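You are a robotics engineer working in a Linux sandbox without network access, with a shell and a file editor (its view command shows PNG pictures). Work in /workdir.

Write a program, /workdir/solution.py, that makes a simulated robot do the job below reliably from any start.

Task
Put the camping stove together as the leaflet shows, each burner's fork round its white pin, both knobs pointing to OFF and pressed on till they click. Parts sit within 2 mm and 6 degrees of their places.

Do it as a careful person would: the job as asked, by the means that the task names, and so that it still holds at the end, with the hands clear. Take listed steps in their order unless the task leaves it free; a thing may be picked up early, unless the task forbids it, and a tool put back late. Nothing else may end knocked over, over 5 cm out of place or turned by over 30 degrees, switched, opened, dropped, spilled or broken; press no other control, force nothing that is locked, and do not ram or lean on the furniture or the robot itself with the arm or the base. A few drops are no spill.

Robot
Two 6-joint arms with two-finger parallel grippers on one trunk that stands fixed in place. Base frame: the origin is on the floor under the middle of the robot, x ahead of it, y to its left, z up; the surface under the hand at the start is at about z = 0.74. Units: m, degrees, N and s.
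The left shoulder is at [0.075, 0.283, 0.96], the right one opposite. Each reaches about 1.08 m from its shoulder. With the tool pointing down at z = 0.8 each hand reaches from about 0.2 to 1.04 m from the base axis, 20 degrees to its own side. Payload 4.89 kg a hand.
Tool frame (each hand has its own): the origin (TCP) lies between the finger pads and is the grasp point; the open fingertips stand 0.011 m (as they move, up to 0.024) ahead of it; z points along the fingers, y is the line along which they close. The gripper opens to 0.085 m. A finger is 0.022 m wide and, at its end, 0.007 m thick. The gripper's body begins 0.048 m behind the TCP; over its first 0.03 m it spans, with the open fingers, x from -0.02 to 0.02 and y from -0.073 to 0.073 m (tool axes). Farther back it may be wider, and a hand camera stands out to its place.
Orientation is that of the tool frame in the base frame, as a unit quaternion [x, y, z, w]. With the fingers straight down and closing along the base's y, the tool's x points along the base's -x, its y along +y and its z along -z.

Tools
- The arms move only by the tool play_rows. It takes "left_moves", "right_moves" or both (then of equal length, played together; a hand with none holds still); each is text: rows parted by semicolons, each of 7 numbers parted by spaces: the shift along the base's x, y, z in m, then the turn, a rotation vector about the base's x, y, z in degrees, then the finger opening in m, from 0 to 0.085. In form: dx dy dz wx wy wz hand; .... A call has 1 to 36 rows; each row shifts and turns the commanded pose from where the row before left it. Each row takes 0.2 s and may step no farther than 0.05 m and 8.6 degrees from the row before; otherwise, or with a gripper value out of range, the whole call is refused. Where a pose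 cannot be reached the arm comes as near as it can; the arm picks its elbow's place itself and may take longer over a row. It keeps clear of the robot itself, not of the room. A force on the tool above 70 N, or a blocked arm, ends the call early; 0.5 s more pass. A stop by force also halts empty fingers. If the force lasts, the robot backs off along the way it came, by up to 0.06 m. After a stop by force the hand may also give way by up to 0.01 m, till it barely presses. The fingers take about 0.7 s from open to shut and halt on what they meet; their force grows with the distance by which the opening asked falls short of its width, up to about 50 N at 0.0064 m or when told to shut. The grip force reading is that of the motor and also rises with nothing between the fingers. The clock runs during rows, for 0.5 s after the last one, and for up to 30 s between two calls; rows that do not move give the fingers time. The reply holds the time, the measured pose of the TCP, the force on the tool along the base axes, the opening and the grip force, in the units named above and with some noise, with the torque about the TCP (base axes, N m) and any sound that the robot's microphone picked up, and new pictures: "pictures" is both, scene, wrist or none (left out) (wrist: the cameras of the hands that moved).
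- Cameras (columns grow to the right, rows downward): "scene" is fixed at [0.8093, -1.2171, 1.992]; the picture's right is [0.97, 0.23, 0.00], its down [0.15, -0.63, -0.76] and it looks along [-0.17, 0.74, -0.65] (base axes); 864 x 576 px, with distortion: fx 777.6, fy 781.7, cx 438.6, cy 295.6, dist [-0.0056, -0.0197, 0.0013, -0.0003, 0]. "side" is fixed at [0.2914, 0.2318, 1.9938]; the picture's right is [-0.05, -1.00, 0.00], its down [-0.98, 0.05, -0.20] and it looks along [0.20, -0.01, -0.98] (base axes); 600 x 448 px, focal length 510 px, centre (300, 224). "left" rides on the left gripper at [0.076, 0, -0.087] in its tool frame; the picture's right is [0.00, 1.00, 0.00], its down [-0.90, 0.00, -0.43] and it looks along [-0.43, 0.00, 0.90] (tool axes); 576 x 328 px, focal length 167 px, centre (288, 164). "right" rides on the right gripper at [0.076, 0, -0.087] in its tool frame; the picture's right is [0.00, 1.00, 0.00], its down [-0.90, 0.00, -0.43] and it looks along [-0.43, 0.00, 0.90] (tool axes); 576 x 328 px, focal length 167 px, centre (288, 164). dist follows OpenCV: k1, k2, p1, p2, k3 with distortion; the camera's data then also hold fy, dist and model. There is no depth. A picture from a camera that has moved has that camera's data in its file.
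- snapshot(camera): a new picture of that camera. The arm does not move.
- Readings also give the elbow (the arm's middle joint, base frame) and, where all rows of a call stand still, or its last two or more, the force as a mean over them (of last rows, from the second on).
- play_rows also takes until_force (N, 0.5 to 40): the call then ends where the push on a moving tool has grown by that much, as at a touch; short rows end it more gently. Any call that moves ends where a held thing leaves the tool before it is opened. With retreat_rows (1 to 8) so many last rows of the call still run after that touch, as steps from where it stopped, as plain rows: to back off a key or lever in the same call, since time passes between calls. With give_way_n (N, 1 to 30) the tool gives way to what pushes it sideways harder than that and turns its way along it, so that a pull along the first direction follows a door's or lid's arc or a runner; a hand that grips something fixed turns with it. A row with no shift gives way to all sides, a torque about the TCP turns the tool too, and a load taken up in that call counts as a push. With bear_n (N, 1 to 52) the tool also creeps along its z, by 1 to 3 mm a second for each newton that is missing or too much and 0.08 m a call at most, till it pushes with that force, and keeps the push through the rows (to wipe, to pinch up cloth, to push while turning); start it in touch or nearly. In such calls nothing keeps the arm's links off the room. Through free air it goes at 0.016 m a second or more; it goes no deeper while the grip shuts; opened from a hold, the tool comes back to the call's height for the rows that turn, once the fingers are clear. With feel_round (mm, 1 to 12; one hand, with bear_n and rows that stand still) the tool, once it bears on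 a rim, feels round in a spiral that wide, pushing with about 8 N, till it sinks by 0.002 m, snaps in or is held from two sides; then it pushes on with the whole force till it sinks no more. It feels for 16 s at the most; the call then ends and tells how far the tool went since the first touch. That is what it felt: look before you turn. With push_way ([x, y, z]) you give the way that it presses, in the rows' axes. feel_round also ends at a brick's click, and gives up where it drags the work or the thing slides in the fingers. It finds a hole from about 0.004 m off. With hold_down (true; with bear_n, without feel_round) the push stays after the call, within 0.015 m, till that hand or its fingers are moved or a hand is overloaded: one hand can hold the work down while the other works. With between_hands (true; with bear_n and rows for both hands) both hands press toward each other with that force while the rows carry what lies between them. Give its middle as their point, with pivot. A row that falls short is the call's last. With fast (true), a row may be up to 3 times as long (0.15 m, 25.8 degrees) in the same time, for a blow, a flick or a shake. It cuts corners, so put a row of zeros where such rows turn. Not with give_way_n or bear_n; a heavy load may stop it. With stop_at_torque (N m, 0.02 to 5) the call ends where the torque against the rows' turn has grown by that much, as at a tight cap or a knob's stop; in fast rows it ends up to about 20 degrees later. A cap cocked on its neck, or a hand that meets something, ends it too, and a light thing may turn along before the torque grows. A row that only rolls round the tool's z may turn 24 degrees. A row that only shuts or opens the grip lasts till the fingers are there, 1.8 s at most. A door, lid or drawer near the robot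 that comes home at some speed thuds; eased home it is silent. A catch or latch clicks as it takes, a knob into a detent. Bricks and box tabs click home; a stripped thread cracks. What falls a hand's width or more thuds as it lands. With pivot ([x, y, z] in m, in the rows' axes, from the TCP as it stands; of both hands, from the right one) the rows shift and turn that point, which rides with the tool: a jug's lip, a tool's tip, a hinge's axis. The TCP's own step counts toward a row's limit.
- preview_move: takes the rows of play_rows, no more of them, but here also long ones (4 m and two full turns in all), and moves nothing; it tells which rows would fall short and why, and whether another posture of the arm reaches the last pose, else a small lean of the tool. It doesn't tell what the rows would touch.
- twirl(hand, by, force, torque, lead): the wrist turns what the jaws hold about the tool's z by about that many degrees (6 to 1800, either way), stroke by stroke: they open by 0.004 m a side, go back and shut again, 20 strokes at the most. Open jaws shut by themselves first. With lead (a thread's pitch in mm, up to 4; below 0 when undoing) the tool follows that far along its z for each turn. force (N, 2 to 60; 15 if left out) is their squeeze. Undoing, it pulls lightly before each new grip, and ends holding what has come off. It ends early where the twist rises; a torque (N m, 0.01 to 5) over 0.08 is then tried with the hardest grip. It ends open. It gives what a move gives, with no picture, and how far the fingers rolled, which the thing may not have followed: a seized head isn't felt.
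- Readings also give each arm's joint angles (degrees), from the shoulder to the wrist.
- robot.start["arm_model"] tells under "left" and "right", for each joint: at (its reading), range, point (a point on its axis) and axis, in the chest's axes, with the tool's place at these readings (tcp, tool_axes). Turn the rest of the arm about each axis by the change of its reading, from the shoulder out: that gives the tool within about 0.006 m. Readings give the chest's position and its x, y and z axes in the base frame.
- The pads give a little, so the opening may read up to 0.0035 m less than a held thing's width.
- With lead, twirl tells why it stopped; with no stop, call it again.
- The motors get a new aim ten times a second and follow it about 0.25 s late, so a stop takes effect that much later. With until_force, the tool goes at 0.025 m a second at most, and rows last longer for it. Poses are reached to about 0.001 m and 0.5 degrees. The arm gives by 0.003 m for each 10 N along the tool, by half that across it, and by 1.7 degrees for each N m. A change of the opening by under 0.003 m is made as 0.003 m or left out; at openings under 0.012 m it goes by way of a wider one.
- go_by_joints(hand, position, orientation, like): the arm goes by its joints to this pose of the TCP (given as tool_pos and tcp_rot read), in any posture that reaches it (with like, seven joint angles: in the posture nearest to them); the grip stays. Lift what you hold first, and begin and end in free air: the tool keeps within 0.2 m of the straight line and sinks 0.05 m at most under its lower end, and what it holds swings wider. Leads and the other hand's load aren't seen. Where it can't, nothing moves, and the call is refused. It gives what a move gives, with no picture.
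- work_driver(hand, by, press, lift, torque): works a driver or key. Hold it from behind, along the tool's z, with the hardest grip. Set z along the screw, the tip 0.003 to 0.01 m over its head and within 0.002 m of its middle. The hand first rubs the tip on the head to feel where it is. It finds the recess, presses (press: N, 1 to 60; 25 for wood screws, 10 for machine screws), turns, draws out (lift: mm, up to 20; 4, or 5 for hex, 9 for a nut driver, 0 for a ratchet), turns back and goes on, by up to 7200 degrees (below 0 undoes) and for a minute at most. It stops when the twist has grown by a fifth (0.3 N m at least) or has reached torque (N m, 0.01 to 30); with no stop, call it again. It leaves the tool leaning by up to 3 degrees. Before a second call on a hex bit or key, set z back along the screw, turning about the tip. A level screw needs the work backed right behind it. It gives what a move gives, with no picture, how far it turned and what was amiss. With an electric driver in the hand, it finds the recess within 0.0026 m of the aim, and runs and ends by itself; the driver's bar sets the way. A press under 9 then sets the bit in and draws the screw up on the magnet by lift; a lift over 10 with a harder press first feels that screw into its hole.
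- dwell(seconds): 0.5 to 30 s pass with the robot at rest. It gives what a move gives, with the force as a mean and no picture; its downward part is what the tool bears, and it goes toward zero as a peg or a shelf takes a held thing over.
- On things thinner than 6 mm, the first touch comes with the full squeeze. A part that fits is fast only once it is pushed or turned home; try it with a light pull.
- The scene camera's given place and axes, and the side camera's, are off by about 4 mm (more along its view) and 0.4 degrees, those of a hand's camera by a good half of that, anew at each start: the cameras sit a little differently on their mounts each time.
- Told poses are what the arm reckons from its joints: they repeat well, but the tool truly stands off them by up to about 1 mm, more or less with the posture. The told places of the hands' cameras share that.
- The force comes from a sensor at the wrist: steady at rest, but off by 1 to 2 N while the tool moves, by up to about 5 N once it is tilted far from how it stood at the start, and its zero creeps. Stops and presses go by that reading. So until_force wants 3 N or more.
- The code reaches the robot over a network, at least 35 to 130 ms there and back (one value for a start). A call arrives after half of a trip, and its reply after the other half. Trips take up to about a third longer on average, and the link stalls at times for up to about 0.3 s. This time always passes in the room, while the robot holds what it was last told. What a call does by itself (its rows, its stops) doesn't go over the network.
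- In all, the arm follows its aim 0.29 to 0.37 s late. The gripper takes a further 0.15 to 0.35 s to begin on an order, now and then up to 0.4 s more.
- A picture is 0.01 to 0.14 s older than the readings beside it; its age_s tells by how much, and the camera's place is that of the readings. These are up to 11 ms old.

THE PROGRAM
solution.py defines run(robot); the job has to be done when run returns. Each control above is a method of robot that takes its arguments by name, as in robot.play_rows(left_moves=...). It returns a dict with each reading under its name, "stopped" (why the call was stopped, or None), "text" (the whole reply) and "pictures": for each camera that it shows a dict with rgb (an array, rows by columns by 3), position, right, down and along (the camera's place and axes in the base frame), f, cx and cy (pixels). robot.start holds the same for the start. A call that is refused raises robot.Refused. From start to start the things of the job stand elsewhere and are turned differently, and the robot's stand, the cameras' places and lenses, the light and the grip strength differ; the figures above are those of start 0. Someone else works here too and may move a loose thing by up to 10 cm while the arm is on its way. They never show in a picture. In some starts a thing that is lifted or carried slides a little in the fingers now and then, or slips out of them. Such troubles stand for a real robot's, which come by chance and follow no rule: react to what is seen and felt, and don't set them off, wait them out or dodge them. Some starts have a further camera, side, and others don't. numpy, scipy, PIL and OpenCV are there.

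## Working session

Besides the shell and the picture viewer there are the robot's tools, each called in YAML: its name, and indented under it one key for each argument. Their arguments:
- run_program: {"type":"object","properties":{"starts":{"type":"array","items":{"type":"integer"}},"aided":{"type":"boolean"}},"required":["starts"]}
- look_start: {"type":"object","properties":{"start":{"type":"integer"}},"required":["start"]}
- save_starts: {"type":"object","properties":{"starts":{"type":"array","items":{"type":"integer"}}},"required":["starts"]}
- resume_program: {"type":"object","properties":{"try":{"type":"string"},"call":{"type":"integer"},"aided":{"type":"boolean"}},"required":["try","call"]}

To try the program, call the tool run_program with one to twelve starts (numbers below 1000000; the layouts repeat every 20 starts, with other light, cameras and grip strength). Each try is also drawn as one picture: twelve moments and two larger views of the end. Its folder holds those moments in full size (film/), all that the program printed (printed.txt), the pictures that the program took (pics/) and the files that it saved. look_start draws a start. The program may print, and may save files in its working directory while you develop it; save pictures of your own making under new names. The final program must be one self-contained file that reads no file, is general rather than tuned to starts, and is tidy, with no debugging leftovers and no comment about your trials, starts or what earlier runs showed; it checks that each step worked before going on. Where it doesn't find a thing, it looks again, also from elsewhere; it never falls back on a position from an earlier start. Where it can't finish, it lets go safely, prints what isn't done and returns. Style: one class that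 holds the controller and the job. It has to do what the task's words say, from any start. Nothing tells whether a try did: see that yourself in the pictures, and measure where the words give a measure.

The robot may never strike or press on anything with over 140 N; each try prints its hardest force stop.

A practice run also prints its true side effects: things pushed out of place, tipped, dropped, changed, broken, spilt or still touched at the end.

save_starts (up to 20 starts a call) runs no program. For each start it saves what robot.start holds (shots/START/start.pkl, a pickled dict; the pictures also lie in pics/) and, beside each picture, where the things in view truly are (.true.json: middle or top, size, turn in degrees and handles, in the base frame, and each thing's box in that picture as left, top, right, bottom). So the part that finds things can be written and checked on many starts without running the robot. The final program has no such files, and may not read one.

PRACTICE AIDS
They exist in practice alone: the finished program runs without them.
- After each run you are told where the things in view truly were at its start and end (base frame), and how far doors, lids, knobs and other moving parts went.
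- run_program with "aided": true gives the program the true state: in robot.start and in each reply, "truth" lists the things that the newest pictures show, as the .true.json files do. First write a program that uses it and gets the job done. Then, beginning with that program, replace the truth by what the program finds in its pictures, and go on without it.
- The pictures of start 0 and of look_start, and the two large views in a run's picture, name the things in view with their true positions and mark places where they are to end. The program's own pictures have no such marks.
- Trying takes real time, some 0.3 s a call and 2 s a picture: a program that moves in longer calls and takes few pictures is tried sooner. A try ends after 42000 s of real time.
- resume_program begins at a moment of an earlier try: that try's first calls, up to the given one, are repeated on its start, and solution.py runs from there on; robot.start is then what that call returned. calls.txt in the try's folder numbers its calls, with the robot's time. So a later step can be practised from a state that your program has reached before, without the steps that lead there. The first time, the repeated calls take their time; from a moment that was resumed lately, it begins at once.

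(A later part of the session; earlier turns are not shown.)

```bash
cd /workdir; ls; cat src/a_shapes.py src/b_vision.py
```

```text
dev
m.png
m2.png
pics
runs
shots
solution.py
src
start0
"""Assembles the camping stove: drip rings, burner bases, flame rings, tops, pan supports, knobs.

Everything is measured with the two hand cameras, by fitting edge models of the stove and
of its parts to the pictures. Poses are 4 x 4 matrices in metres; shapes are drawn in mm.
"""
import itertools
from types import SimpleNamespace

import cv2
import numpy as np
from scipy.optimize import least_squares
from scipy.spatial.transform import Rotation

MM = 0.001
DEG = np.pi / 180
HANDS = ("left", "right")
TABLE_Z = 0.74
PLATE_HEIGHT = 70 * MM


# ---------------------------------------------------------------- poses

def shift(x=0.0, y=0.0, z=0.0):
    pose = np.eye(4)
    pose[:3, 3] = x, y, z
    return pose


def turn(axis, degrees):
    pose = np.eye(4)
    pose[:3, :3] = Rotation.from_euler(axis, degrees, degrees=True).as_matrix()
    return pose


def nudge(step):
    """The pose, or the stack of poses, for a shift and a rotation vector."""
    step = np.asarray(step, float)
    pose = np.zeros(step.shape[:-1] + (4, 4))
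    pose[..., :3, :3] = Rotation.from_rotvec(step[..., 3:]).as_matrix()
    pose[..., :3, 3] = step[..., :3]
    pose[..., 3, 3] = 1
    return pose


def step_of(pose):
    return np.r_[pose[:3, 3], Rotation.from_matrix(pose[:3, :3]).as_rotvec()]


def spread(x, y, z, about_x, about_y, about_z):
    """Standard deviations of a pose, given in mm and degrees."""
    return np.array([x * MM, y * MM, z * MM, about_x * DEG, about_y * DEG, about_z * DEG])


def inverse(pose):
    return np.linalg.inv(pose)


def carry(pose, points):
    return np.asarray(points) @ np.swapaxes(pose[..., :3, :3], -1, -2) + (
        pose[:3, 3] if pose.ndim == 2 else pose[..., None, :3, 3])


def yaw_of(pose):
    return np.arctan2(pose[..., 1, 0] - pose[..., 0, 1], pose[..., 0, 0] + pose[..., 1, 1]) / DEG


def tilt_of(pose):
    return np.arccos(np.clip(pose[2, 2], -1, 1)) / DEG


def wrap(degrees, period=360):
    return (degrees + period / 2) % period - period / 2


def apart(a, b):
    return np.linalg.norm(a[:2, 3] - b[:2, 3])


def upright(pose):
    return shift(*pose[:3, 3]) @ turn("z", yaw_of(pose))


def turn_between(shape, old, new):
    """The least turn about the vertical that makes a part lie as it does in the new pose."""
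    return wrap(yaw_of(new) - yaw_of(old), shape.period) if shape.period else 0.0


def agree(shape, one, other, distance, degrees):
    return apart(one, other) < distance and abs(turn_between(shape, one, other)) < degrees


def planar(shape, old, new):
    """The shift and turn about the vertical that bring a part from one pose to another."""
    return shift(*new[:3, 3]) @ turn("z", turn_between(shape, old, new)) @ shift(*-old[:3, 3])


# ---------------------------------------------------------------- shapes
# An edge sample is a row: point (3), tangent (3), style.

EDGE, STROKE = 0, 1


def circle(radius, z, x=0.0, y=0.0, style=EDGE, stretch=1.0):
    count = int(np.clip(2.4 * radius, 14, 90))
    angle = (np.arange(count) + 0.5) * 2 * np.pi / count
    cos, sin, one = np.cos(angle), np.sin(angle), np.ones(count)
    return np.c_[x + stretch * radius * cos, y + radius * sin, z * one,
                 -stretch * sin, cos, 0 * one, style * one]


def line(start, end, style=EDGE, spacing=2.0):
    start, way = np.array(start, float), np.subtract(end, start)
    count = max(2, int(np.linalg.norm(way) / spacing))
    share = (np.arange(count)[:, None] + 0.5) / count
    return np.c_[start + share * way, np.tile(way / np.linalg.norm(way), (count, 1)),
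                 np.full(count, style)]


def turned(edges, degrees):
    matrix = turn("z", degrees)[:3, :3].T
    return np.c_[edges[:, :3] @ matrix, edges[:, 3:6] @ matrix, edges[:, 6]]


def make_shape(edges, profile=None, boxes=(), keys=(), **facts):
    """A solid of revolution plus boxes, with its round edges and the edges that show its turn."""
    section = np.zeros((240, 320), np.uint8)
    if profile is not None:
        cv2.fillPoly(section, [np.round(np.array(profile) * 4).astype(np.int32)], 1)
    rows = np.vstack(list(edges) + list(keys))
    return SimpleNamespace(
        points=rows[:, :3] * MM, tangents=rows[:, 3:6], stroke=rows[:, 6] == STROKE,
        key=np.arange(len(rows)) >= sum(map(len, edges)), section=section.astype(bool),
        boxes=np.array(boxes, float).reshape(-1, 3, 2) * MM, **facts)


def make_part(kind, radius, height, colour, skin, period, *drawing, **more):
    """skin: points on the upper faces that show the colour; period: turn that repeats the part."""
    return make_shape(*drawing, kind=kind, radius=radius * MM, height=height * MM, colour=colour,
                      skin=skin[:, :3] * MM, period=period, **more)


def drip_ring(r):
    return make_part(
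        "drip ring", r, 15, "steel", circle(r - 12.5, 1), 0,
        [circle(r - 17.1, 0.6), circle(r - 7.2, 1.6), circle(r - 0.8, 15)],
        [(r - 16.6, 0), (r - 7.2, 0), (r - 0.6, 14.5), (r - 1.2, 14.5), (r - 7.6, 0.6),
         (r - 16.6, 0.6)])


def burner_base(r):
    fork = [line((r + 0.5, y, z), (r + 12, y, z), spacing=1.2)
            for y in (-7.5, -3.5, 3.5, 7.5) for z in (12, 17)]
    fork += [line((r + 12, y - 2, z), (r + 12, y + 2, z), spacing=1.2)
             for y in (-5.5, 5.5) for z in (12, 17)]
    disc = [circle(r, z) for z in (12, 17)]
    return make_part(
        "burner base", r, 23, "steel", np.vstack([circle(r - 3, 17), circle(r - 12, 23)]), 360,
        [rim[(rim[:, 0] < 0) | (abs(rim[:, 1]) > 8)] for rim in disc]
        + [circle(r - 8.7, 22), circle(r - 8.5, 17.2), circle(7, 23)],
        [(0, 0), (9.5, 0), (9.5, 12), (r, 12), (r, 17), (r - 8.7, 17), (r - 8.7, 22),
         (r - 9.7, 23), (7, 23), (7, 15), (0, 15)],
        [[(r - 2, r + 12), (y - 2, y + 2), (12, 17)] for y in (-5.5, 5.5)], fork)


def flame_ring(r):
    return make_part(
        "flame ring", r, 13, "brass", circle(r - 3, 13), 0,
        [circle(r, 13), circle(r, 0), circle(r - 6.9, 12.2), circle(r - 6.9, 0.8)],
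        [(r - 6, 0), (r, 0), (r, 13), (r - 6, 13), (r - 6.9, 12), (r - 6.9, 1)])


def burner_top(r):
    return make_part(
        "burner top", r, 14, "black", np.vstack([circle(r - 4, 14), circle(r / 3, 14)]), 0,
        [circle(r - 0.2, 12.8), circle(r - 0.2, 6)],
        [(0, 0), (r - 7.7, 0), (r - 7.7, 6), (r, 6), (r, 12.6), (r - 1.4, 14), (0, 14)])


def pan_support():
    arm = [line((34, y, z), (72.5 if z > 50 else 66, y, z), spacing=3)
           for y in (-2.5, 2.5) for z in (43, 53)]
    arm += [line((x, y, 17), (x, y, 42), spacing=4) for x in (67, 73) for y in (-2.5, 2.5)]
    arm += [line((34, -2.5, z), (34, 2.5, z)) for z in (43, 53)]
    boxes = []
    for reach, z in (((34, 73), (43, 53)), ((67, 73), (0, 43))):
        for side in (reach, (-reach[1], -reach[0])):
            boxes += [[side, (-2.5, 2.5), z], [(-2.5, 2.5), side, z]]
    return make_part(
        "pan support", 73, 53, "black", circle(70, 15), 90,
        [circle(r, z) for r in (67.4, 72.3) for z in (10, 15)],
        [(67.5, 10), (72.25, 10), (72.25, 15), (67.5, 15)], boxes,
        [turned(np.vstack(arm), angle) for angle in (0, 90, 180, 270)])


def gas_knob():
    bar = [line((-10, y, 24), (10, y, 24), spacing=1.2) for y in (-4.8, 4.8)]
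    bar += [line((x, -2.5, 24.8), (x, 2.5, 24.8), spacing=1.2) for x in (-12.65, 12.65)]
    bar += [line((3, y, 27.3), (10, y, 27.3), spacing=0.8) for y in (-1.25, 1.25)]
    return make_part(
        "gas knob", 16, 27, "red", circle(10.5, 14.3), 360,
        [circle(15.9, 0), circle(12.85, 14.3)],
        [(0, 0), (15.7, 0), (13.8, 4), (12.7, 14.2), (0, 14.2)],
        [[(-12.4, 12.4), (-4.5, 4.5), (14, 25)]], bar)


def burner_mount(r):
    """Plinth, tube and white pin of one burner; its edges are part of the stove's."""
    return make_shape(
        [circle(17, 20), circle(10.15, 18.5), circle(r, 1.7)],
        [(0, 0), (r, 0), (r, 2), (r - 2, 4), (17, 4), (17, 20), (11.65, 20), (10.15, 18.5),
         (10.15, 4), (0, 4)],
        [[(2 - r, 7 - r), (-2.5, 2.5), (0, 33.5)]])


def lettering():
    """Strokes of OFF, MAX and MIN round a spindle."""
    words = [
        ((24.2, -0.35), [[(-1.3, -3), (-1.3, 3.55), (3.2, 3.55)], [(-0.6, 0.05), (3.1, 0.05)],
                         [(5.2, -3), (5.2, 3.55), (9.6, 3.55)], [(5.9, 0.05), (9.6, 0.05)]]),
        ((-0.65, 29.6), [[(-8.9, -2.7), (-8.9, 1.5)], [(-3.9, -2.7), (-3.9, 1.5)],
                         [(-2, -2.7), (0.3, 3.1), (2.5, -2.7)],
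                         [(4.2, 3.1), (8.6, -2.7)], [(8.5, 3.1), (4.2, -2.7)]]),
        ((-0.75, -30.45), [[(-8.95, -3.3), (-8.95, 1.5)], [(-2.85, -3.3), (-2.85, 1.5)],
                           [(-8.3, 3.5), (-5.9, -2.9), (-3.5, 3.5)], [(0.05, -3.3), (0.05, 3.7)],
                           [(2.85, -3.3), (2.85, 1.5)], [(7.8, -1.5), (7.8, 3.7)],
                           [(3.2, 3.4), (7.5, -3)]])]
    strokes = [circle(3.0, 0, 24.55, 6.75, STROKE, 1.1)]
    for (x, y), paths in words:
        for path in paths:
            ends = [(x + up, y - right, 0) for right, up in path]
            strokes += [line(a, b, STROKE, 1.5) for a, b in zip(ends, ends[1:])]
    return np.vstack(strokes)


# The stove's frame lies on its plate, midway between the burners: x to the back, y to the left.
BURNER_Y = {"large": 100, "small": -100}
SPINDLE_X, SPINDLE_Y = -102, 45
STOVE_BODY = np.array(list(itertools.product((-130, 92), (-200, 200), (-70, 0)))) * MM
MOUNTS = {"large": burner_mount(40), "small": burner_mount(34)}


def stove_shape():
    corners = [(-125, -194.7, 0), (-125, 194.7, 0), (83, 194.7, 0), (83, -194.7, 0)]
    edges = [line(a, b, spacing=8) for a, b in zip(corners, corners[1:] + corners[:1])]
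    for size, y in BURNER_Y.items():
        mount = MOUNTS[size]
        edges.append(np.c_[mount.points / MM + (0, y, 0), mount.tangents, mount.stroke])
        for dx, dy in itertools.product((-49.5, 49.5), repeat=2):
            edges += [circle(7.1, 7, dx, y + dy), circle(3.85, 5.5, dx, y + dy)]
        edges.append(lettering() + (SPINDLE_X, np.sign(y) * SPINDLE_Y, 0, 0, 0, 0, 0))
    return make_shape(edges, period=360)


STOVE = stove_shape()
SUPPORT, KNOB = pan_support(), gas_knob()
# The leaflet's steps: name, shape, and the seat in the stove's frame.
STEPS = [
    (f"{size} {shape.kind}", shape, shift(0, BURNER_Y[size] * MM, z * MM) @ turn("z", yaw))
    for shapes, z, yaw in (((drip_ring(58), drip_ring(52)), 0, 0),
                           ((burner_base(28), burner_base(22)), 8, 180),
                           ((flame_ring(27), flame_ring(21)), 25, 0),
                           ((burner_top(29), burner_top(23)), 32, 0),
                           ((SUPPORT, SUPPORT), 0, 45))
    for size, shape in zip(BURNER_Y, shapes)
] + [(f"{side} gas knob", KNOB, shift(SPINDLE_X * MM, sign * SPINDLE_Y * MM, 1 * MM))
     for side, sign in (("left", 1), ("right", -1))]
SHAPES = [shape for _, shape, _ in STEPS[:8]] + [SUPPORT, KNOB]


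def inside(shape, points):
    ring = np.minimum(np.hypot(points[..., 0], points[..., 1]) * 4 / MM + 0.5, 319).astype(int)
    level = np.clip(points[..., 2] * 4 / MM + 0.5, -1, 239)
    solid = shape.section[level.astype(int), ring] & (level >= 0)
    for box in shape.boxes:
        solid |= ((points > box[:, 0]) & (points < box[:, 1])).all(-1)
    return solid


# ---------------------------------------------------------------- the hand

POINT_DOWN = turn("y", 180)


def tip_length(opening):
    """How far the fingertips stand ahead of the TCP."""
    return np.sqrt(0.05715 ** 2 - (opening / 2 - 0.005) ** 2) - 0.0326


def hand_solids(opening):
    """Convex pieces of fingers, body and camera: eight corners each, in the tool frame."""
    half, tip = opening / 2 / MM, tip_length(opening) / MM
    knuckle = 62 + 0.15 * half
    slabs = [((-20, 20, -42, 42, -70), (-18, 18, -25, 25, -50)),
             ((-56, 38, -38, 38, -190), (-56, 38, -38, 38, -78)),
             ((38, 98, -22, 22, -120), (66, 94, -22, 22, -80))]
    pieces = [[(x, y, z) for x0, x1, y0, y1, z in slab for x in (x0, x1) for y in (y0, y1)]
              for slab in slabs]
    finger = [((11, half, half + 7.5, tip), (11, half, half + 11, tip - 7)),
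              ((11, half, half + 11, tip - 7), (12, half, half + 12, tip - 36)),
              ((14, half, half + 14, tip - 36), (19, half, half + 31, tip - 48)),
              ((19, half, half + 31, tip - 48), (19, 5, knuckle, -57 - 0.3 * half))]
    for side in (-1, 1):
        pieces += [[(x, side * y, z) for width, y0, y1, z in slab
                    for x in (-width, width) for y in (y0, y1)] for slab in finger]
    return np.array(pieces, float) * MM


# ---------------------------------------------------------------- seeing

def make_view(picture, tool, opening, fix):
    """A hand camera's picture, ready for measuring; fix corrects the camera's told pose."""
    told = shift(*picture["position"])
    told[:3, :3] = Rotation.from_matrix(
        np.c_[picture["right"], picture["down"], picture["along"]]).as_matrix()
    rgb = cv2.GaussianBlur(picture["rgb"].astype(np.float32) + 1, (0, 0), 0.6)
    grey = rgb.mean(2)
    low, high = np.percentile(grey, (50, 90))
    image = rgb / np.median(rgb[(grey >= low) & (grey <= high)], axis=0)
    view = SimpleNamespace(
        image=image, field=edge_field(image), tints=tints(image), told=told, camera=told @ fix,
        tool=tool, focal=picture["f"], centre=np.array([picture["cx"], picture["cy"]]) - 0.5,
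        clear=np.pad(np.ones(np.subtract(grey.shape, 2)), 1))
    return masked(view, carry(tool, hand_solids(opening)[[0, *range(3, 11)]]))


def masked(view, solids):
    """The view without what the convex solids hide; clear is the distance to that in pixels."""
    free = (view.clear > 0).astype(np.uint8)
    for corners in solids:
        pixels = np.round(project(view, corners)).astype(np.int32)
        cv2.fillConvexPoly(free, cv2.convexHull(pixels), 0)
    return SimpleNamespace(**{**vars(view), "clear": cv2.distanceTransform(free, cv2.DIST_L2, 3)})


def tints(image):
    """How well each pixel shows each of the parts' colours, from 0 to 1."""
    red = np.clip(np.log(image[..., 0] / image[..., 1]) / 0.15 - 1.5, 0, 1)
    brass = np.clip(np.log(image[..., 1] / image[..., 2]) / 0.15 - 1.2, 0, 1) * (1 - red)
    black = np.clip((0.58 - image.mean(2)) / 0.16, 0, 1) * (1 - red - brass)
    return {"red": red, "brass": brass, "black": black, "steel": 1 - red - brass - 0.6 * black}


def edge_field(image, floor=0.014):
    """Edge strength from 0 to 1, with the doubled angle of the edge's normal."""
    dx = cv2.Sobel(image, cv2.CV_32F, 1, 0, scale=1 / 8)
    dy = cv2.Sobel(image, cv2.CV_32F, 0, 1, scale=1 / 8)
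    xx, yy, xy = ((a * b).mean(2) for a, b in ((dx, dx), (dy, dy), (dx, dy)))
    power = xx + yy + floor ** 2
    return np.dstack([(xx - yy) / power, 2 * xy / power])


def project(view, points):
    local = (points - view.camera[:3, 3]) @ view.camera[:3, :3]
    return view.centre + view.focal * local[..., :2] / np.maximum(local[..., 2:], 0.005)


def sample(image, pixels):
    flat = np.clip(pixels, -9, 9999).reshape(-1, 2).astype(np.float32)
    rows = np.resize(flat, (len(flat) // 1024 + 1, 1024, 2)) if len(flat) else flat[None]
    if not len(flat):
        return np.zeros(pixels.shape[:-1] + image.shape[2:])
    values = cv2.remap(image, rows, None, cv2.INTER_LINEAR)
    return values.reshape(-1, *image.shape[2:])[:len(flat)].reshape(
        pixels.shape[:-1] + image.shape[2:])


def outline(view, pose, points, tangents):
    """Pixels of edge samples and the edges' normals in the picture."""
    pixels = project(view, carry(pose, points))
    along = project(view, carry(pose, points + 0.1 * MM * tangents)) - pixels
    along /= np.linalg.norm(along, axis=-1, keepdims=True) + 1e-12
    return pixels, along[..., ::-1] * (1, -1)


def in_sight(view, points, bodies, margin=1.5):
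    """Which points are in the picture, not behind the fingers and not behind the bodies."""
    seen = sample(view.clear, project(view, points)) > margin
    lengths = np.r_[np.arange(1.2, 12, 0.6), np.arange(12, 90, 1.5)] * MM
    for shape, pose in bodies:
        start = carry(inverse(pose), points)
        ray = carry(inverse(pose), view.camera[:3, 3]) - start
        ray /= np.linalg.norm(ray, axis=1, keepdims=True)
        near = np.flatnonzero(seen & (np.linalg.norm(np.cross(start, ray), axis=1) < 0.1))
        rays = start[near, None] + lengths[:, None] * ray[near, None]
        seen[near] = ~inside(shape, rays).any(1)
    return seen


def agreement(field, pixels, normals):
    doubled = np.stack([normals[..., 0] ** 2 - normals[..., 1] ** 2,
                        2 * normals[..., 0] * normals[..., 1]], -1)
    return (sample(field, pixels) * doubled).sum(-1)


def search(view, shape, pose, grid, frame=None, chosen=None, covers=(), keep=1):
    """The poses on a grid of steps (axis: values, about frame) that agree best with the edges."""
    frame = pose if frame is None else frame
    if chosen is None:
        chosen = in_sight(view, carry(pose, shape.points), [(shape, pose), *covers])
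    index = np.flatnonzero(chosen)
    if not len(index):
        return [pose]
    index = index[np.linspace(0, len(index) - 1, min(len(index), 320)).astype(int)]
    steps = np.array(list(itertools.product(*(grid.get(axis, [0.0]) for axis in range(6)))))
    poses = frame @ nudge(steps) @ inverse(frame) @ pose
    field = view.field * (view.clear[..., None] > 1.5)
    scores = np.concatenate([
        agreement(field, *outline(view, poses[i:i + 500], shape.points[index],
                                  shape.tangents[index])).mean(1)
        for i in range(0, len(poses), 500)])
    cells = np.array(np.unravel_index(np.arange(len(steps)),
                                      [len(grid.get(axis, [0])) for axis in range(6)])).T
    best = []
    for _ in range(keep):
        top = scores.argmax()
        best.append(poses[top])
        scores[abs(cells - cells[top]).max(1) <= 1] = -1
    return best


def find_edges(view, pixels, normals, stroke, reach):
    """Offset along each normal to the edge or stroke that is there, and its strength."""
    offsets = np.arange(-reach - 1.75, reach + 1.76, 0.25)
    profile = sample(view.image, pixels[:, None] + offsets[:, None] * normals[:, None])
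    grey = profile.mean(2)
    contrast = np.where(stroke[:, None], (grey[:, 12:] + grey[:, :-12]) / 2 - grey[:, 6:-6],
                        np.sqrt(((profile[:, 9:-3] - profile[:, 3:-9]) ** 2).mean(2)))
    before, here, after = contrast[:, :-2], contrast[:, 1:-1], contrast[:, 2:]
    offsets = offsets[7:-7]
    merit = here * ((here >= before) & (here > after)) * np.exp(-0.7 * (offsets / reach) ** 2)
    pick = np.arange(len(pixels)), merit.argmax(1)
    bend = np.minimum(before[pick] - 2 * here[pick] + after[pick], -1e-9)
    fraction = np.clip(0.5 * (before[pick] - after[pick]) / bend, -0.5, 0.5)
    strength = np.where(merit[pick] > 0, here[pick], 0)
    return offsets[pick[1]] + 0.25 * fraction, strength ** 2 / (strength ** 2 + 0.035 ** 2)


def fit(view, shape, pose, doubt, frame=None, covers=(), prior=None, chosen=True,
        reaches=(3, 2, 1.5, 1.5)):
    """Draws a pose onto the picture's edges; doubt is the spread of the prior pose, about frame.

    Returns the pose, the share of its edges that were found (match), how many of them were in
    sight, and the weight matrix of the measurement.
    """
    frame = pose if frame is None else frame
    prior = pose if prior is None else prior
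    hold = inverse(frame) @ prior
    step = step_of(inverse(frame) @ pose @ inverse(hold))
    result = SimpleNamespace(pose=pose, match=0.0, count=0, share=0.0, weight=np.zeros((6, 6)))
    for round_, reach in enumerate(reaches):
        if round_ in (0, 2):
            seen = chosen & in_sight(view, carry(pose, shape.points), [(shape, pose), *covers])
            if seen.sum() < 12:
                return result
            points, tangents = shape.points[seen], shape.tangents[seen]
        pixels, normals = outline(view, pose, points, tangents)
        offsets, strength = find_edges(view, pixels, normals, shape.stroke[seen], reach)
        moved = frame @ nudge(step + 1e-5 * np.eye(6)) @ hold
        slope = ((project(view, carry(moved, points)) - pixels) * normals).sum(2).T / 1e-5
        change = np.zeros(6)
        for scale in (reach / 2, reach / 3, reach / 4, reach / 4):
            weights = strength / (1 + ((offsets - slope @ change) / scale) ** 2) / 0.8 ** 2
            weight = slope.T @ (weights[:, None] * slope)
            change = np.linalg.solve(weight + np.diag(doubt ** -2.0),
                                     slope.T @ (weights * offsets) - step / doubt ** 2)
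        step = step + change
        pose = frame @ nudge(step) @ hold
    support = np.maximum(agreement(view.field, *outline(view, pose, points, tangents)), 0)
    support = np.where(shape.stroke[seen], strength, support)
    match = np.mean(support * np.exp(-0.5 * ((offsets - slope @ change) / 0.7) ** 2))
    return SimpleNamespace(pose=pose, match=match, count=seen.sum(), share=seen.mean(),
                           weight=weight)


def from_above(view, z, centre, span, cell=2 * MM):
    """The picture laid out on the level plane at z."""
    xs, ys = (np.arange(middle - span, middle + span, cell) for middle in centre[:2])
    pixels = project(view, np.dstack([*np.meshgrid(xs, ys), np.full((len(ys), len(xs)), z)]))
    field = edge_field(sample(view.image, pixels)) * (sample(view.clear, pixels) > 2)[..., None]
    return SimpleNamespace(xs=xs, ys=ys, z=z, cell=cell, pixels=pixels,
                           field=cv2.GaussianBlur(field.astype(np.float32), (0, 0), 0.7))


def correlate(layer, points, values, cell):
    """For each cell of the layer, the mean of value times layer at the points round that cell."""
    cells = np.round(points[:, :2] / cell).astype(int)
    half = abs(cells).max()
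    kernel = np.zeros((2 * half + 1, 2 * half + 1), np.float32)
    np.add.at(kernel, (cells[:, 1] + half, cells[:, 0] + half), values / len(points))
    return cv2.filter2D(layer.astype(np.float32), -1, kernel, borderType=cv2.BORDER_CONSTANT)


def sweep(plane, shape, foot_z, yaws=(0,), bonus=0, count=3):
    """Upright poses, best first, whose edges near the plane show best in it."""
    flat = (abs(shape.points[:, 2] + foot_z - plane.z) < 4.5 * MM) & ~shape.stroke & ~shape.key
    found = []
    for yaw in yaws:
        pose = turn("z", yaw)
        angle = 2 * np.arctan2(*carry(pose, shape.tangents[flat])[:, 1::-1].T)
        score = bonus - sum(
            correlate(plane.field[..., channel], carry(pose, shape.points[flat]), wave, plane.cell)
            for channel, wave in enumerate((np.cos(angle), np.sin(angle))))
        for _ in range(count):
            row, column = np.unravel_index(score.argmax(), score.shape)
            found.append((score[row, column],
                          shift(plane.xs[column], plane.ys[row], foot_z) @ pose))
            cv2.circle(score, (int(column), int(row)), int(0.015 / plane.cell), -1.0, -1)
    return [pose for _, pose in sorted(found, key=lambda entry: -entry[0])[:count]]


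def colour_share(view, shape, pose, covers=()):
    skin = carry(pose, shape.skin)
    skin = skin[in_sight(view, skin, [(shape, pose), *covers])]
    return sample(view.tints[shape.colour], project(view, skin)).mean() if len(skin) else 0.0


def measure_upright(view, shape, pose, covers=()):
    """Position and turn of a part that stands near the given pose, with a score from 0 to 1."""
    round_edges = ~shape.key & in_sight(view, carry(pose, shape.points), [(shape, pose), *covers])
    steps = np.arange(-12, 13, 1.5) * MM
    pose = search(view, shape, pose, {0: steps, 1: steps}, chosen=round_edges)[0]
    if shape.period:
        turns = np.arange(0, shape.period, 1.2 * MM / shape.radius / DEG) * DEG
        pose = fit(view, shape, pose, spread(3, 3, 0.3, 0.1, 0.1, 0.1), chosen=~shape.key,
                   covers=covers, reaches=(2, 1.5)).pose
        pose = search(view, shape, pose, {5: turns}, chosen=shape.key)[0]
    if shape is KNOB:
        ends = carry(pose, [[(x * MM, 0, 27 * MM) for x in (side * 4, side * 6, side * 8)]
                            for side in (1, -1)])
        pointer, tail = sample(view.image, project(view, ends))[..., 1].mean(1)
        pose = pose if pointer > tail else pose @ turn("z", 180)
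    seen = fit(view, shape, pose, spread(3, 3, 0.3, 0.1, 0.1, 5), covers=covers)
    colour = min(1.0, 1.5 * colour_share(view, shape, seen.pose, covers))
    return SimpleNamespace(shape=shape, pose=seen.pose,
                           score=seen.match * colour * min(1.0, seen.share / 0.4))


def recognise(view, shapes, foot_z, centre, span, covers=()):
    """Sightings of upright parts within span of a centre; of those that overlap, the best."""
    plane = from_above(view, foot_z + 14 * MM, centre, span)
    layers = {colour: sample(tint, plane.pixels) for colour, tint in view.tints.items()}
    sightings = []
    for shape in shapes:
        bonus = 0.5 * correlate(layers[shape.colour], shape.skin, 1, plane.cell)
        sightings += [measure_upright(view, shape, pose, covers)
                      for pose in sweep(plane, shape, foot_z, bonus=bonus)]
    return distinct(sightings)


def distinct(sightings):
    """The fair sightings, best first, without those that overlap a better one."""
    best = []
    for seen in sorted(sightings, key=lambda seen: -seen.score):
        if seen.score > 0.3 and all(
                apart(seen.pose, other.pose) > 0.8 * (seen.shape.radius + other.shape.radius)
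                for other in best):
            best.append(seen)
    return best


def in_hand(view, shape, held):
    """The fit of a held part, which may have slid between the pads; poses in the tool frame."""
    pads = view.tool @ shift(0, 0, 0.015)
    doubt = spread(2, 0.4, 1.5, 3 if shape.kind == "drip ring" else 0.5, 3, 1.5)
    steps = np.arange(-8, 9, 2) * MM
    starts = [view.tool @ held, *search(view, shape, view.tool @ held, {
        0: steps, 2: steps, 4: np.arange(-18, 19, 3) * DEG}, frame=pads, keep=2)]
    fits = [fit(view, shape, pose, doubt, frame=pads) for pose in starts]
    fits[0].match += 0.05
    best = max(fits, key=lambda seen: seen.match)
    best.pose = inverse(view.tool) @ best.pose
    return best


def hand_eye(sightings, stove):
    """The camera's correction and the stove's pose that best explain fits from several views."""
    noise = np.diag(spread(0.3, 0.3, 0.3, 0.08, 0.08, 0.08) ** 2)
    roots = [np.linalg.cholesky(inverse(inverse(seen.weight + np.eye(6)) + noise)).T
             for _, seen in sightings]

    def misfit(guess):
        fix, pose = nudge(guess[:6]), stove @ nudge(guess[6:])
        return np.concatenate([guess[:6] / spread(4, 4, 4, 0.4, 0.4, 0.4)] + [
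            root @ step_of(inverse(seen.pose) @ view.camera @ inverse(view.told @ fix) @ pose)
            for root, (view, seen) in zip(roots, sightings)])

    best = least_squares(misfit, np.zeros(12), loss="soft_l1", x_scale=MM).x
    return nudge(best[:6]), stove @ nudge(best[6:])
```

```bash
cd /workdir; cat src/c_plan.py
```

```text
# ---------------------------------------------------------------- grasps and room

def grasps(shape):
    """Ways to hold a part: the tool's pose in the part's frame, the way in, and the openings."""
    radius = shape.radius / MM
    # Each hold: the fingertips' frame, the width between the pads, the opening to come with.
    if shape.kind == "drip ring":
        holds = [(shift(0, side * (radius - 0.8) * MM, 15 * MM) @ turn("x", -21 * side)
                  @ shift(0, 0, -9.5 * MM), 3.5, 14, 0) for side in (-1, 1)]
    elif shape.kind == "burner base":
        holds = [(shift(0, 0, 7 * MM) @ turn("z", 180 + angle), 2 * radius, 2 * radius + 12,
                  abs(angle) / 150) for angle in (0, -20, 20, -40, 40, -140, 140, -160, 160, 180)]
    elif shape.kind == "pan support":
        holds = [(shift(47 * MM, 0, 38 * MM) @ turn("z", angle), 4.7, 18, angle / 90)
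                 for angle in (0, 180)]
    elif shape.kind == "gas knob":
        holds = [(shift(0, 0, 16.5 * MM) @ turn("z", angle), 8.8, 22, 0) for angle in (0, 180)]
    else:
        holds = [(shift(0, 0, 3 * MM), 2 * radius, 2 * radius + 12, 0)]
    return [SimpleNamespace(
        tool=tips @ shift(0, 0, 9 * MM * abs(np.sin(lean * DEG))) @ turn("y", lean) @ POINT_DOWN
        @ shift(0, 0, -tip_length(width * MM)),
        way=tips[:3, 2], width=width * MM, opening=opening * MM, cost=cost + abs(lean) / 12)
        for tips, width, opening, cost in holds for lean in (0, -10, 10, -20, 20)]


def alike(shape, pose):
    """The poses in which a part lies just as it does in this one."""
    return np.array([pose @ turn("z", angle) for angle in range(0, 360, shape.period or 15)])


def hand_points(opening):
    """Points on the edges of the hand's pieces, in the tool frame."""
    share = np.linspace(0, 1, 4)[:, None]
    edges = [(a, a ^ bit) for a in range(8) for bit in (1, 2, 4) if a < a ^ bit]
    points = [piece[a] + share * (piece[b] - piece[a])
              for piece in hand_solids(opening) for a, b in edges]
    return np.unique(np.round(np.vstack(points), 4), axis=0)


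MARGINS = np.array([2, 6, 10, 16]) * MM
MAP_CORNER, MAP_CELL, MAP_SIZE = np.array([0.0, -0.9]), 2 * MM, (700, 900)


def relief(stove, bodies):
    """Maps of the highest thing near each spot, one for each of the margins."""
    heights = np.zeros(MAP_SIZE, np.float32)
    body = np.round((carry(stove, STOVE_BODY)[:, :2] - MAP_CORNER) / MAP_CELL).astype(np.int32)
    cv2.fillConvexPoly(heights, cv2.convexHull(body[:, ::-1]), float(stove[2, 3]))
    for shape, pose in [(STOVE, stove), *bodies]:
        points = carry(pose, np.vstack([shape.points, shape.boxes[..., 0], shape.boxes[..., 1]]))
        np.maximum.at(heights, map_cells(points), points[:, 2])
    return [cv2.dilate(heights, cv2.getStructuringElement(
        cv2.MORPH_ELLIPSE, (2 * round(margin / MAP_CELL) + 1,) * 2)) for margin in MARGINS]


def map_cells(points):
    cells = np.round((points[..., :2] - MAP_CORNER) / MAP_CELL).astype(int)
    return tuple(np.moveaxis(np.clip(cells, 0, np.subtract(MAP_SIZE, 1)), -1, 0))


def crowding(maps, stove, points):
    """Cost of each set of points for coming near to things, or to where the leaflet may lean."""
    cells = map_cells(points)
    cost = sum(weight * (points[..., 2] < heights[cells] + margin / 3).any(-1)
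               for weight, heights, margin in zip((30, 4, 1.5, 0.5), maps, MARGINS))
    x, y, z = np.moveaxis(carry(inverse(stove), points), -1, 0)
    depth = np.minimum(x - 0.105 - 0.7 * (z + PLATE_HEIGHT), np.minimum(0.36 - abs(y), 0.22 - z))
    return cost + np.maximum(depth.max(-1), 0) / 0.01


def posture(base, tools):
    """How far the wrist is from the arm's base axis, and where the arm's plane heads."""
    wrist = tools[..., :2, 3] - 0.242 * tools[..., :2, 2] - base[:2]
    distance = np.linalg.norm(wrist, axis=-1)
    offset = np.sign(base[1]) * np.arcsin(0.134 / np.maximum(distance, 0.14))
    return distance, (np.arctan2(wrist[..., 1], wrist[..., 0]) + offset) / DEG


def wrist_roll(base, tools):
    """The tool's turn about the vertical, counted on within the range of the last joint."""
    heading = posture(base, tools)[1]
    return heading + wrap(yaw_of(tools @ POINT_DOWN) - heading)


def strain(base, tools):
    """Cost of tool poses for being near to the arm's limits or having the camera face back."""
    distance, heading = posture(base, tools)
    yaw = wrist_roll(base, tools)
    return (np.maximum(0.35 - distance, 0) ** 2 / 0.03 ** 2
            + np.maximum(distance - 0.83, 0) ** 2 / 0.03 ** 2 + (distance - 0.55) ** 2 / 0.5 ** 2
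            + np.maximum(abs(yaw - heading) - 150, 0) ** 2 / 10 ** 2 + (yaw / 110) ** 2)


def glide(base, start, goal, stride, swing):
    """Tool poses from start to goal, one a row, that keep the wrist off the arm's base."""
    yaws = wrist_roll(base, np.array([start, goal]))
    leans = [turn("z", -yaw)[:3, :3] @ pose[:3, :3] for yaw, pose in zip(yaws, (start, goal))]
    tip = Rotation.from_matrix(leans[1] @ leans[0].T).as_rotvec()
    way = goal[:3, 3] - start[:3, 3]
    degrees = abs(yaws[1] - yaws[0]) + np.linalg.norm(tip) / DEG
    count = int(max(np.linalg.norm(way) / stride, degrees / swing)) + 1
    nearest = np.minimum(posture(base, np.array([start, goal]))[0], 0.34)
    poses = []
    for share in np.arange(1, count + 1) / count:
        pose = turn("z", yaws[0] + share * (yaws[1] - yaws[0])) @ nudge([0, 0, 0, *share * tip])
        pose[:3, :3] = pose[:3, :3] @ leans[0]
        pose[:3, 3] = start[:3, 3] + share * way
        outward = pose[:2, 3] - 0.242 * pose[:2, 2] - base[:2]
        lack = nearest[0] + share * (nearest[1] - nearest[0]) - np.linalg.norm(outward)
        pose[:2, 3] += max(lack, 0) * outward / np.linalg.norm(outward)
        poses.append(pose)
    return poses


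def path(base, waypoints, stride=0.04, swing=8, pause=1):
    """Tool poses, one a row, through the waypoints, with a pause at each."""
    poses = [waypoints[0]]
    for goal in waypoints[1:]:
        poses += glide(base, poses[-1], goal, stride, swing) + [goal] * pause
    return poses


def rows_of(poses, opening):
    """The rows that lead through the poses, from the first one on."""
    rows = []
    for before, after in zip(poses, poses[1:]):
        swing = Rotation.from_matrix(after[:3, :3] @ before[:3, :3].T).as_rotvec(degrees=True)
        rows.append(" ".join(f"{value:.6f}" for value in (
            *(after[:3, 3] - before[:3, 3]), *swing, opening)))
    return rows


def raised(pose, z):
    return shift(0, 0, z - pose[2, 3]) @ pose


def within_reach(base, tool):
    """The tool pose, shifted along the arm if the wrist would be too near or too far."""
    wrist = tool[:2, 3] - 0.242 * tool[:2, 2] - base[:2]
    distance = np.linalg.norm(wrist)
    return shift(*wrist * (np.clip(distance, 0.35, 0.85) / distance - 1)) @ tool


def free_table(stove, pose):
    """Whether a part could lie there: neither under the stove nor where the leaflet stands."""
    x, y = (inverse(stove) @ pose)[:2, 3]
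    return x < -0.135 or (abs(y) > 0.205 and x < 0.32)
```

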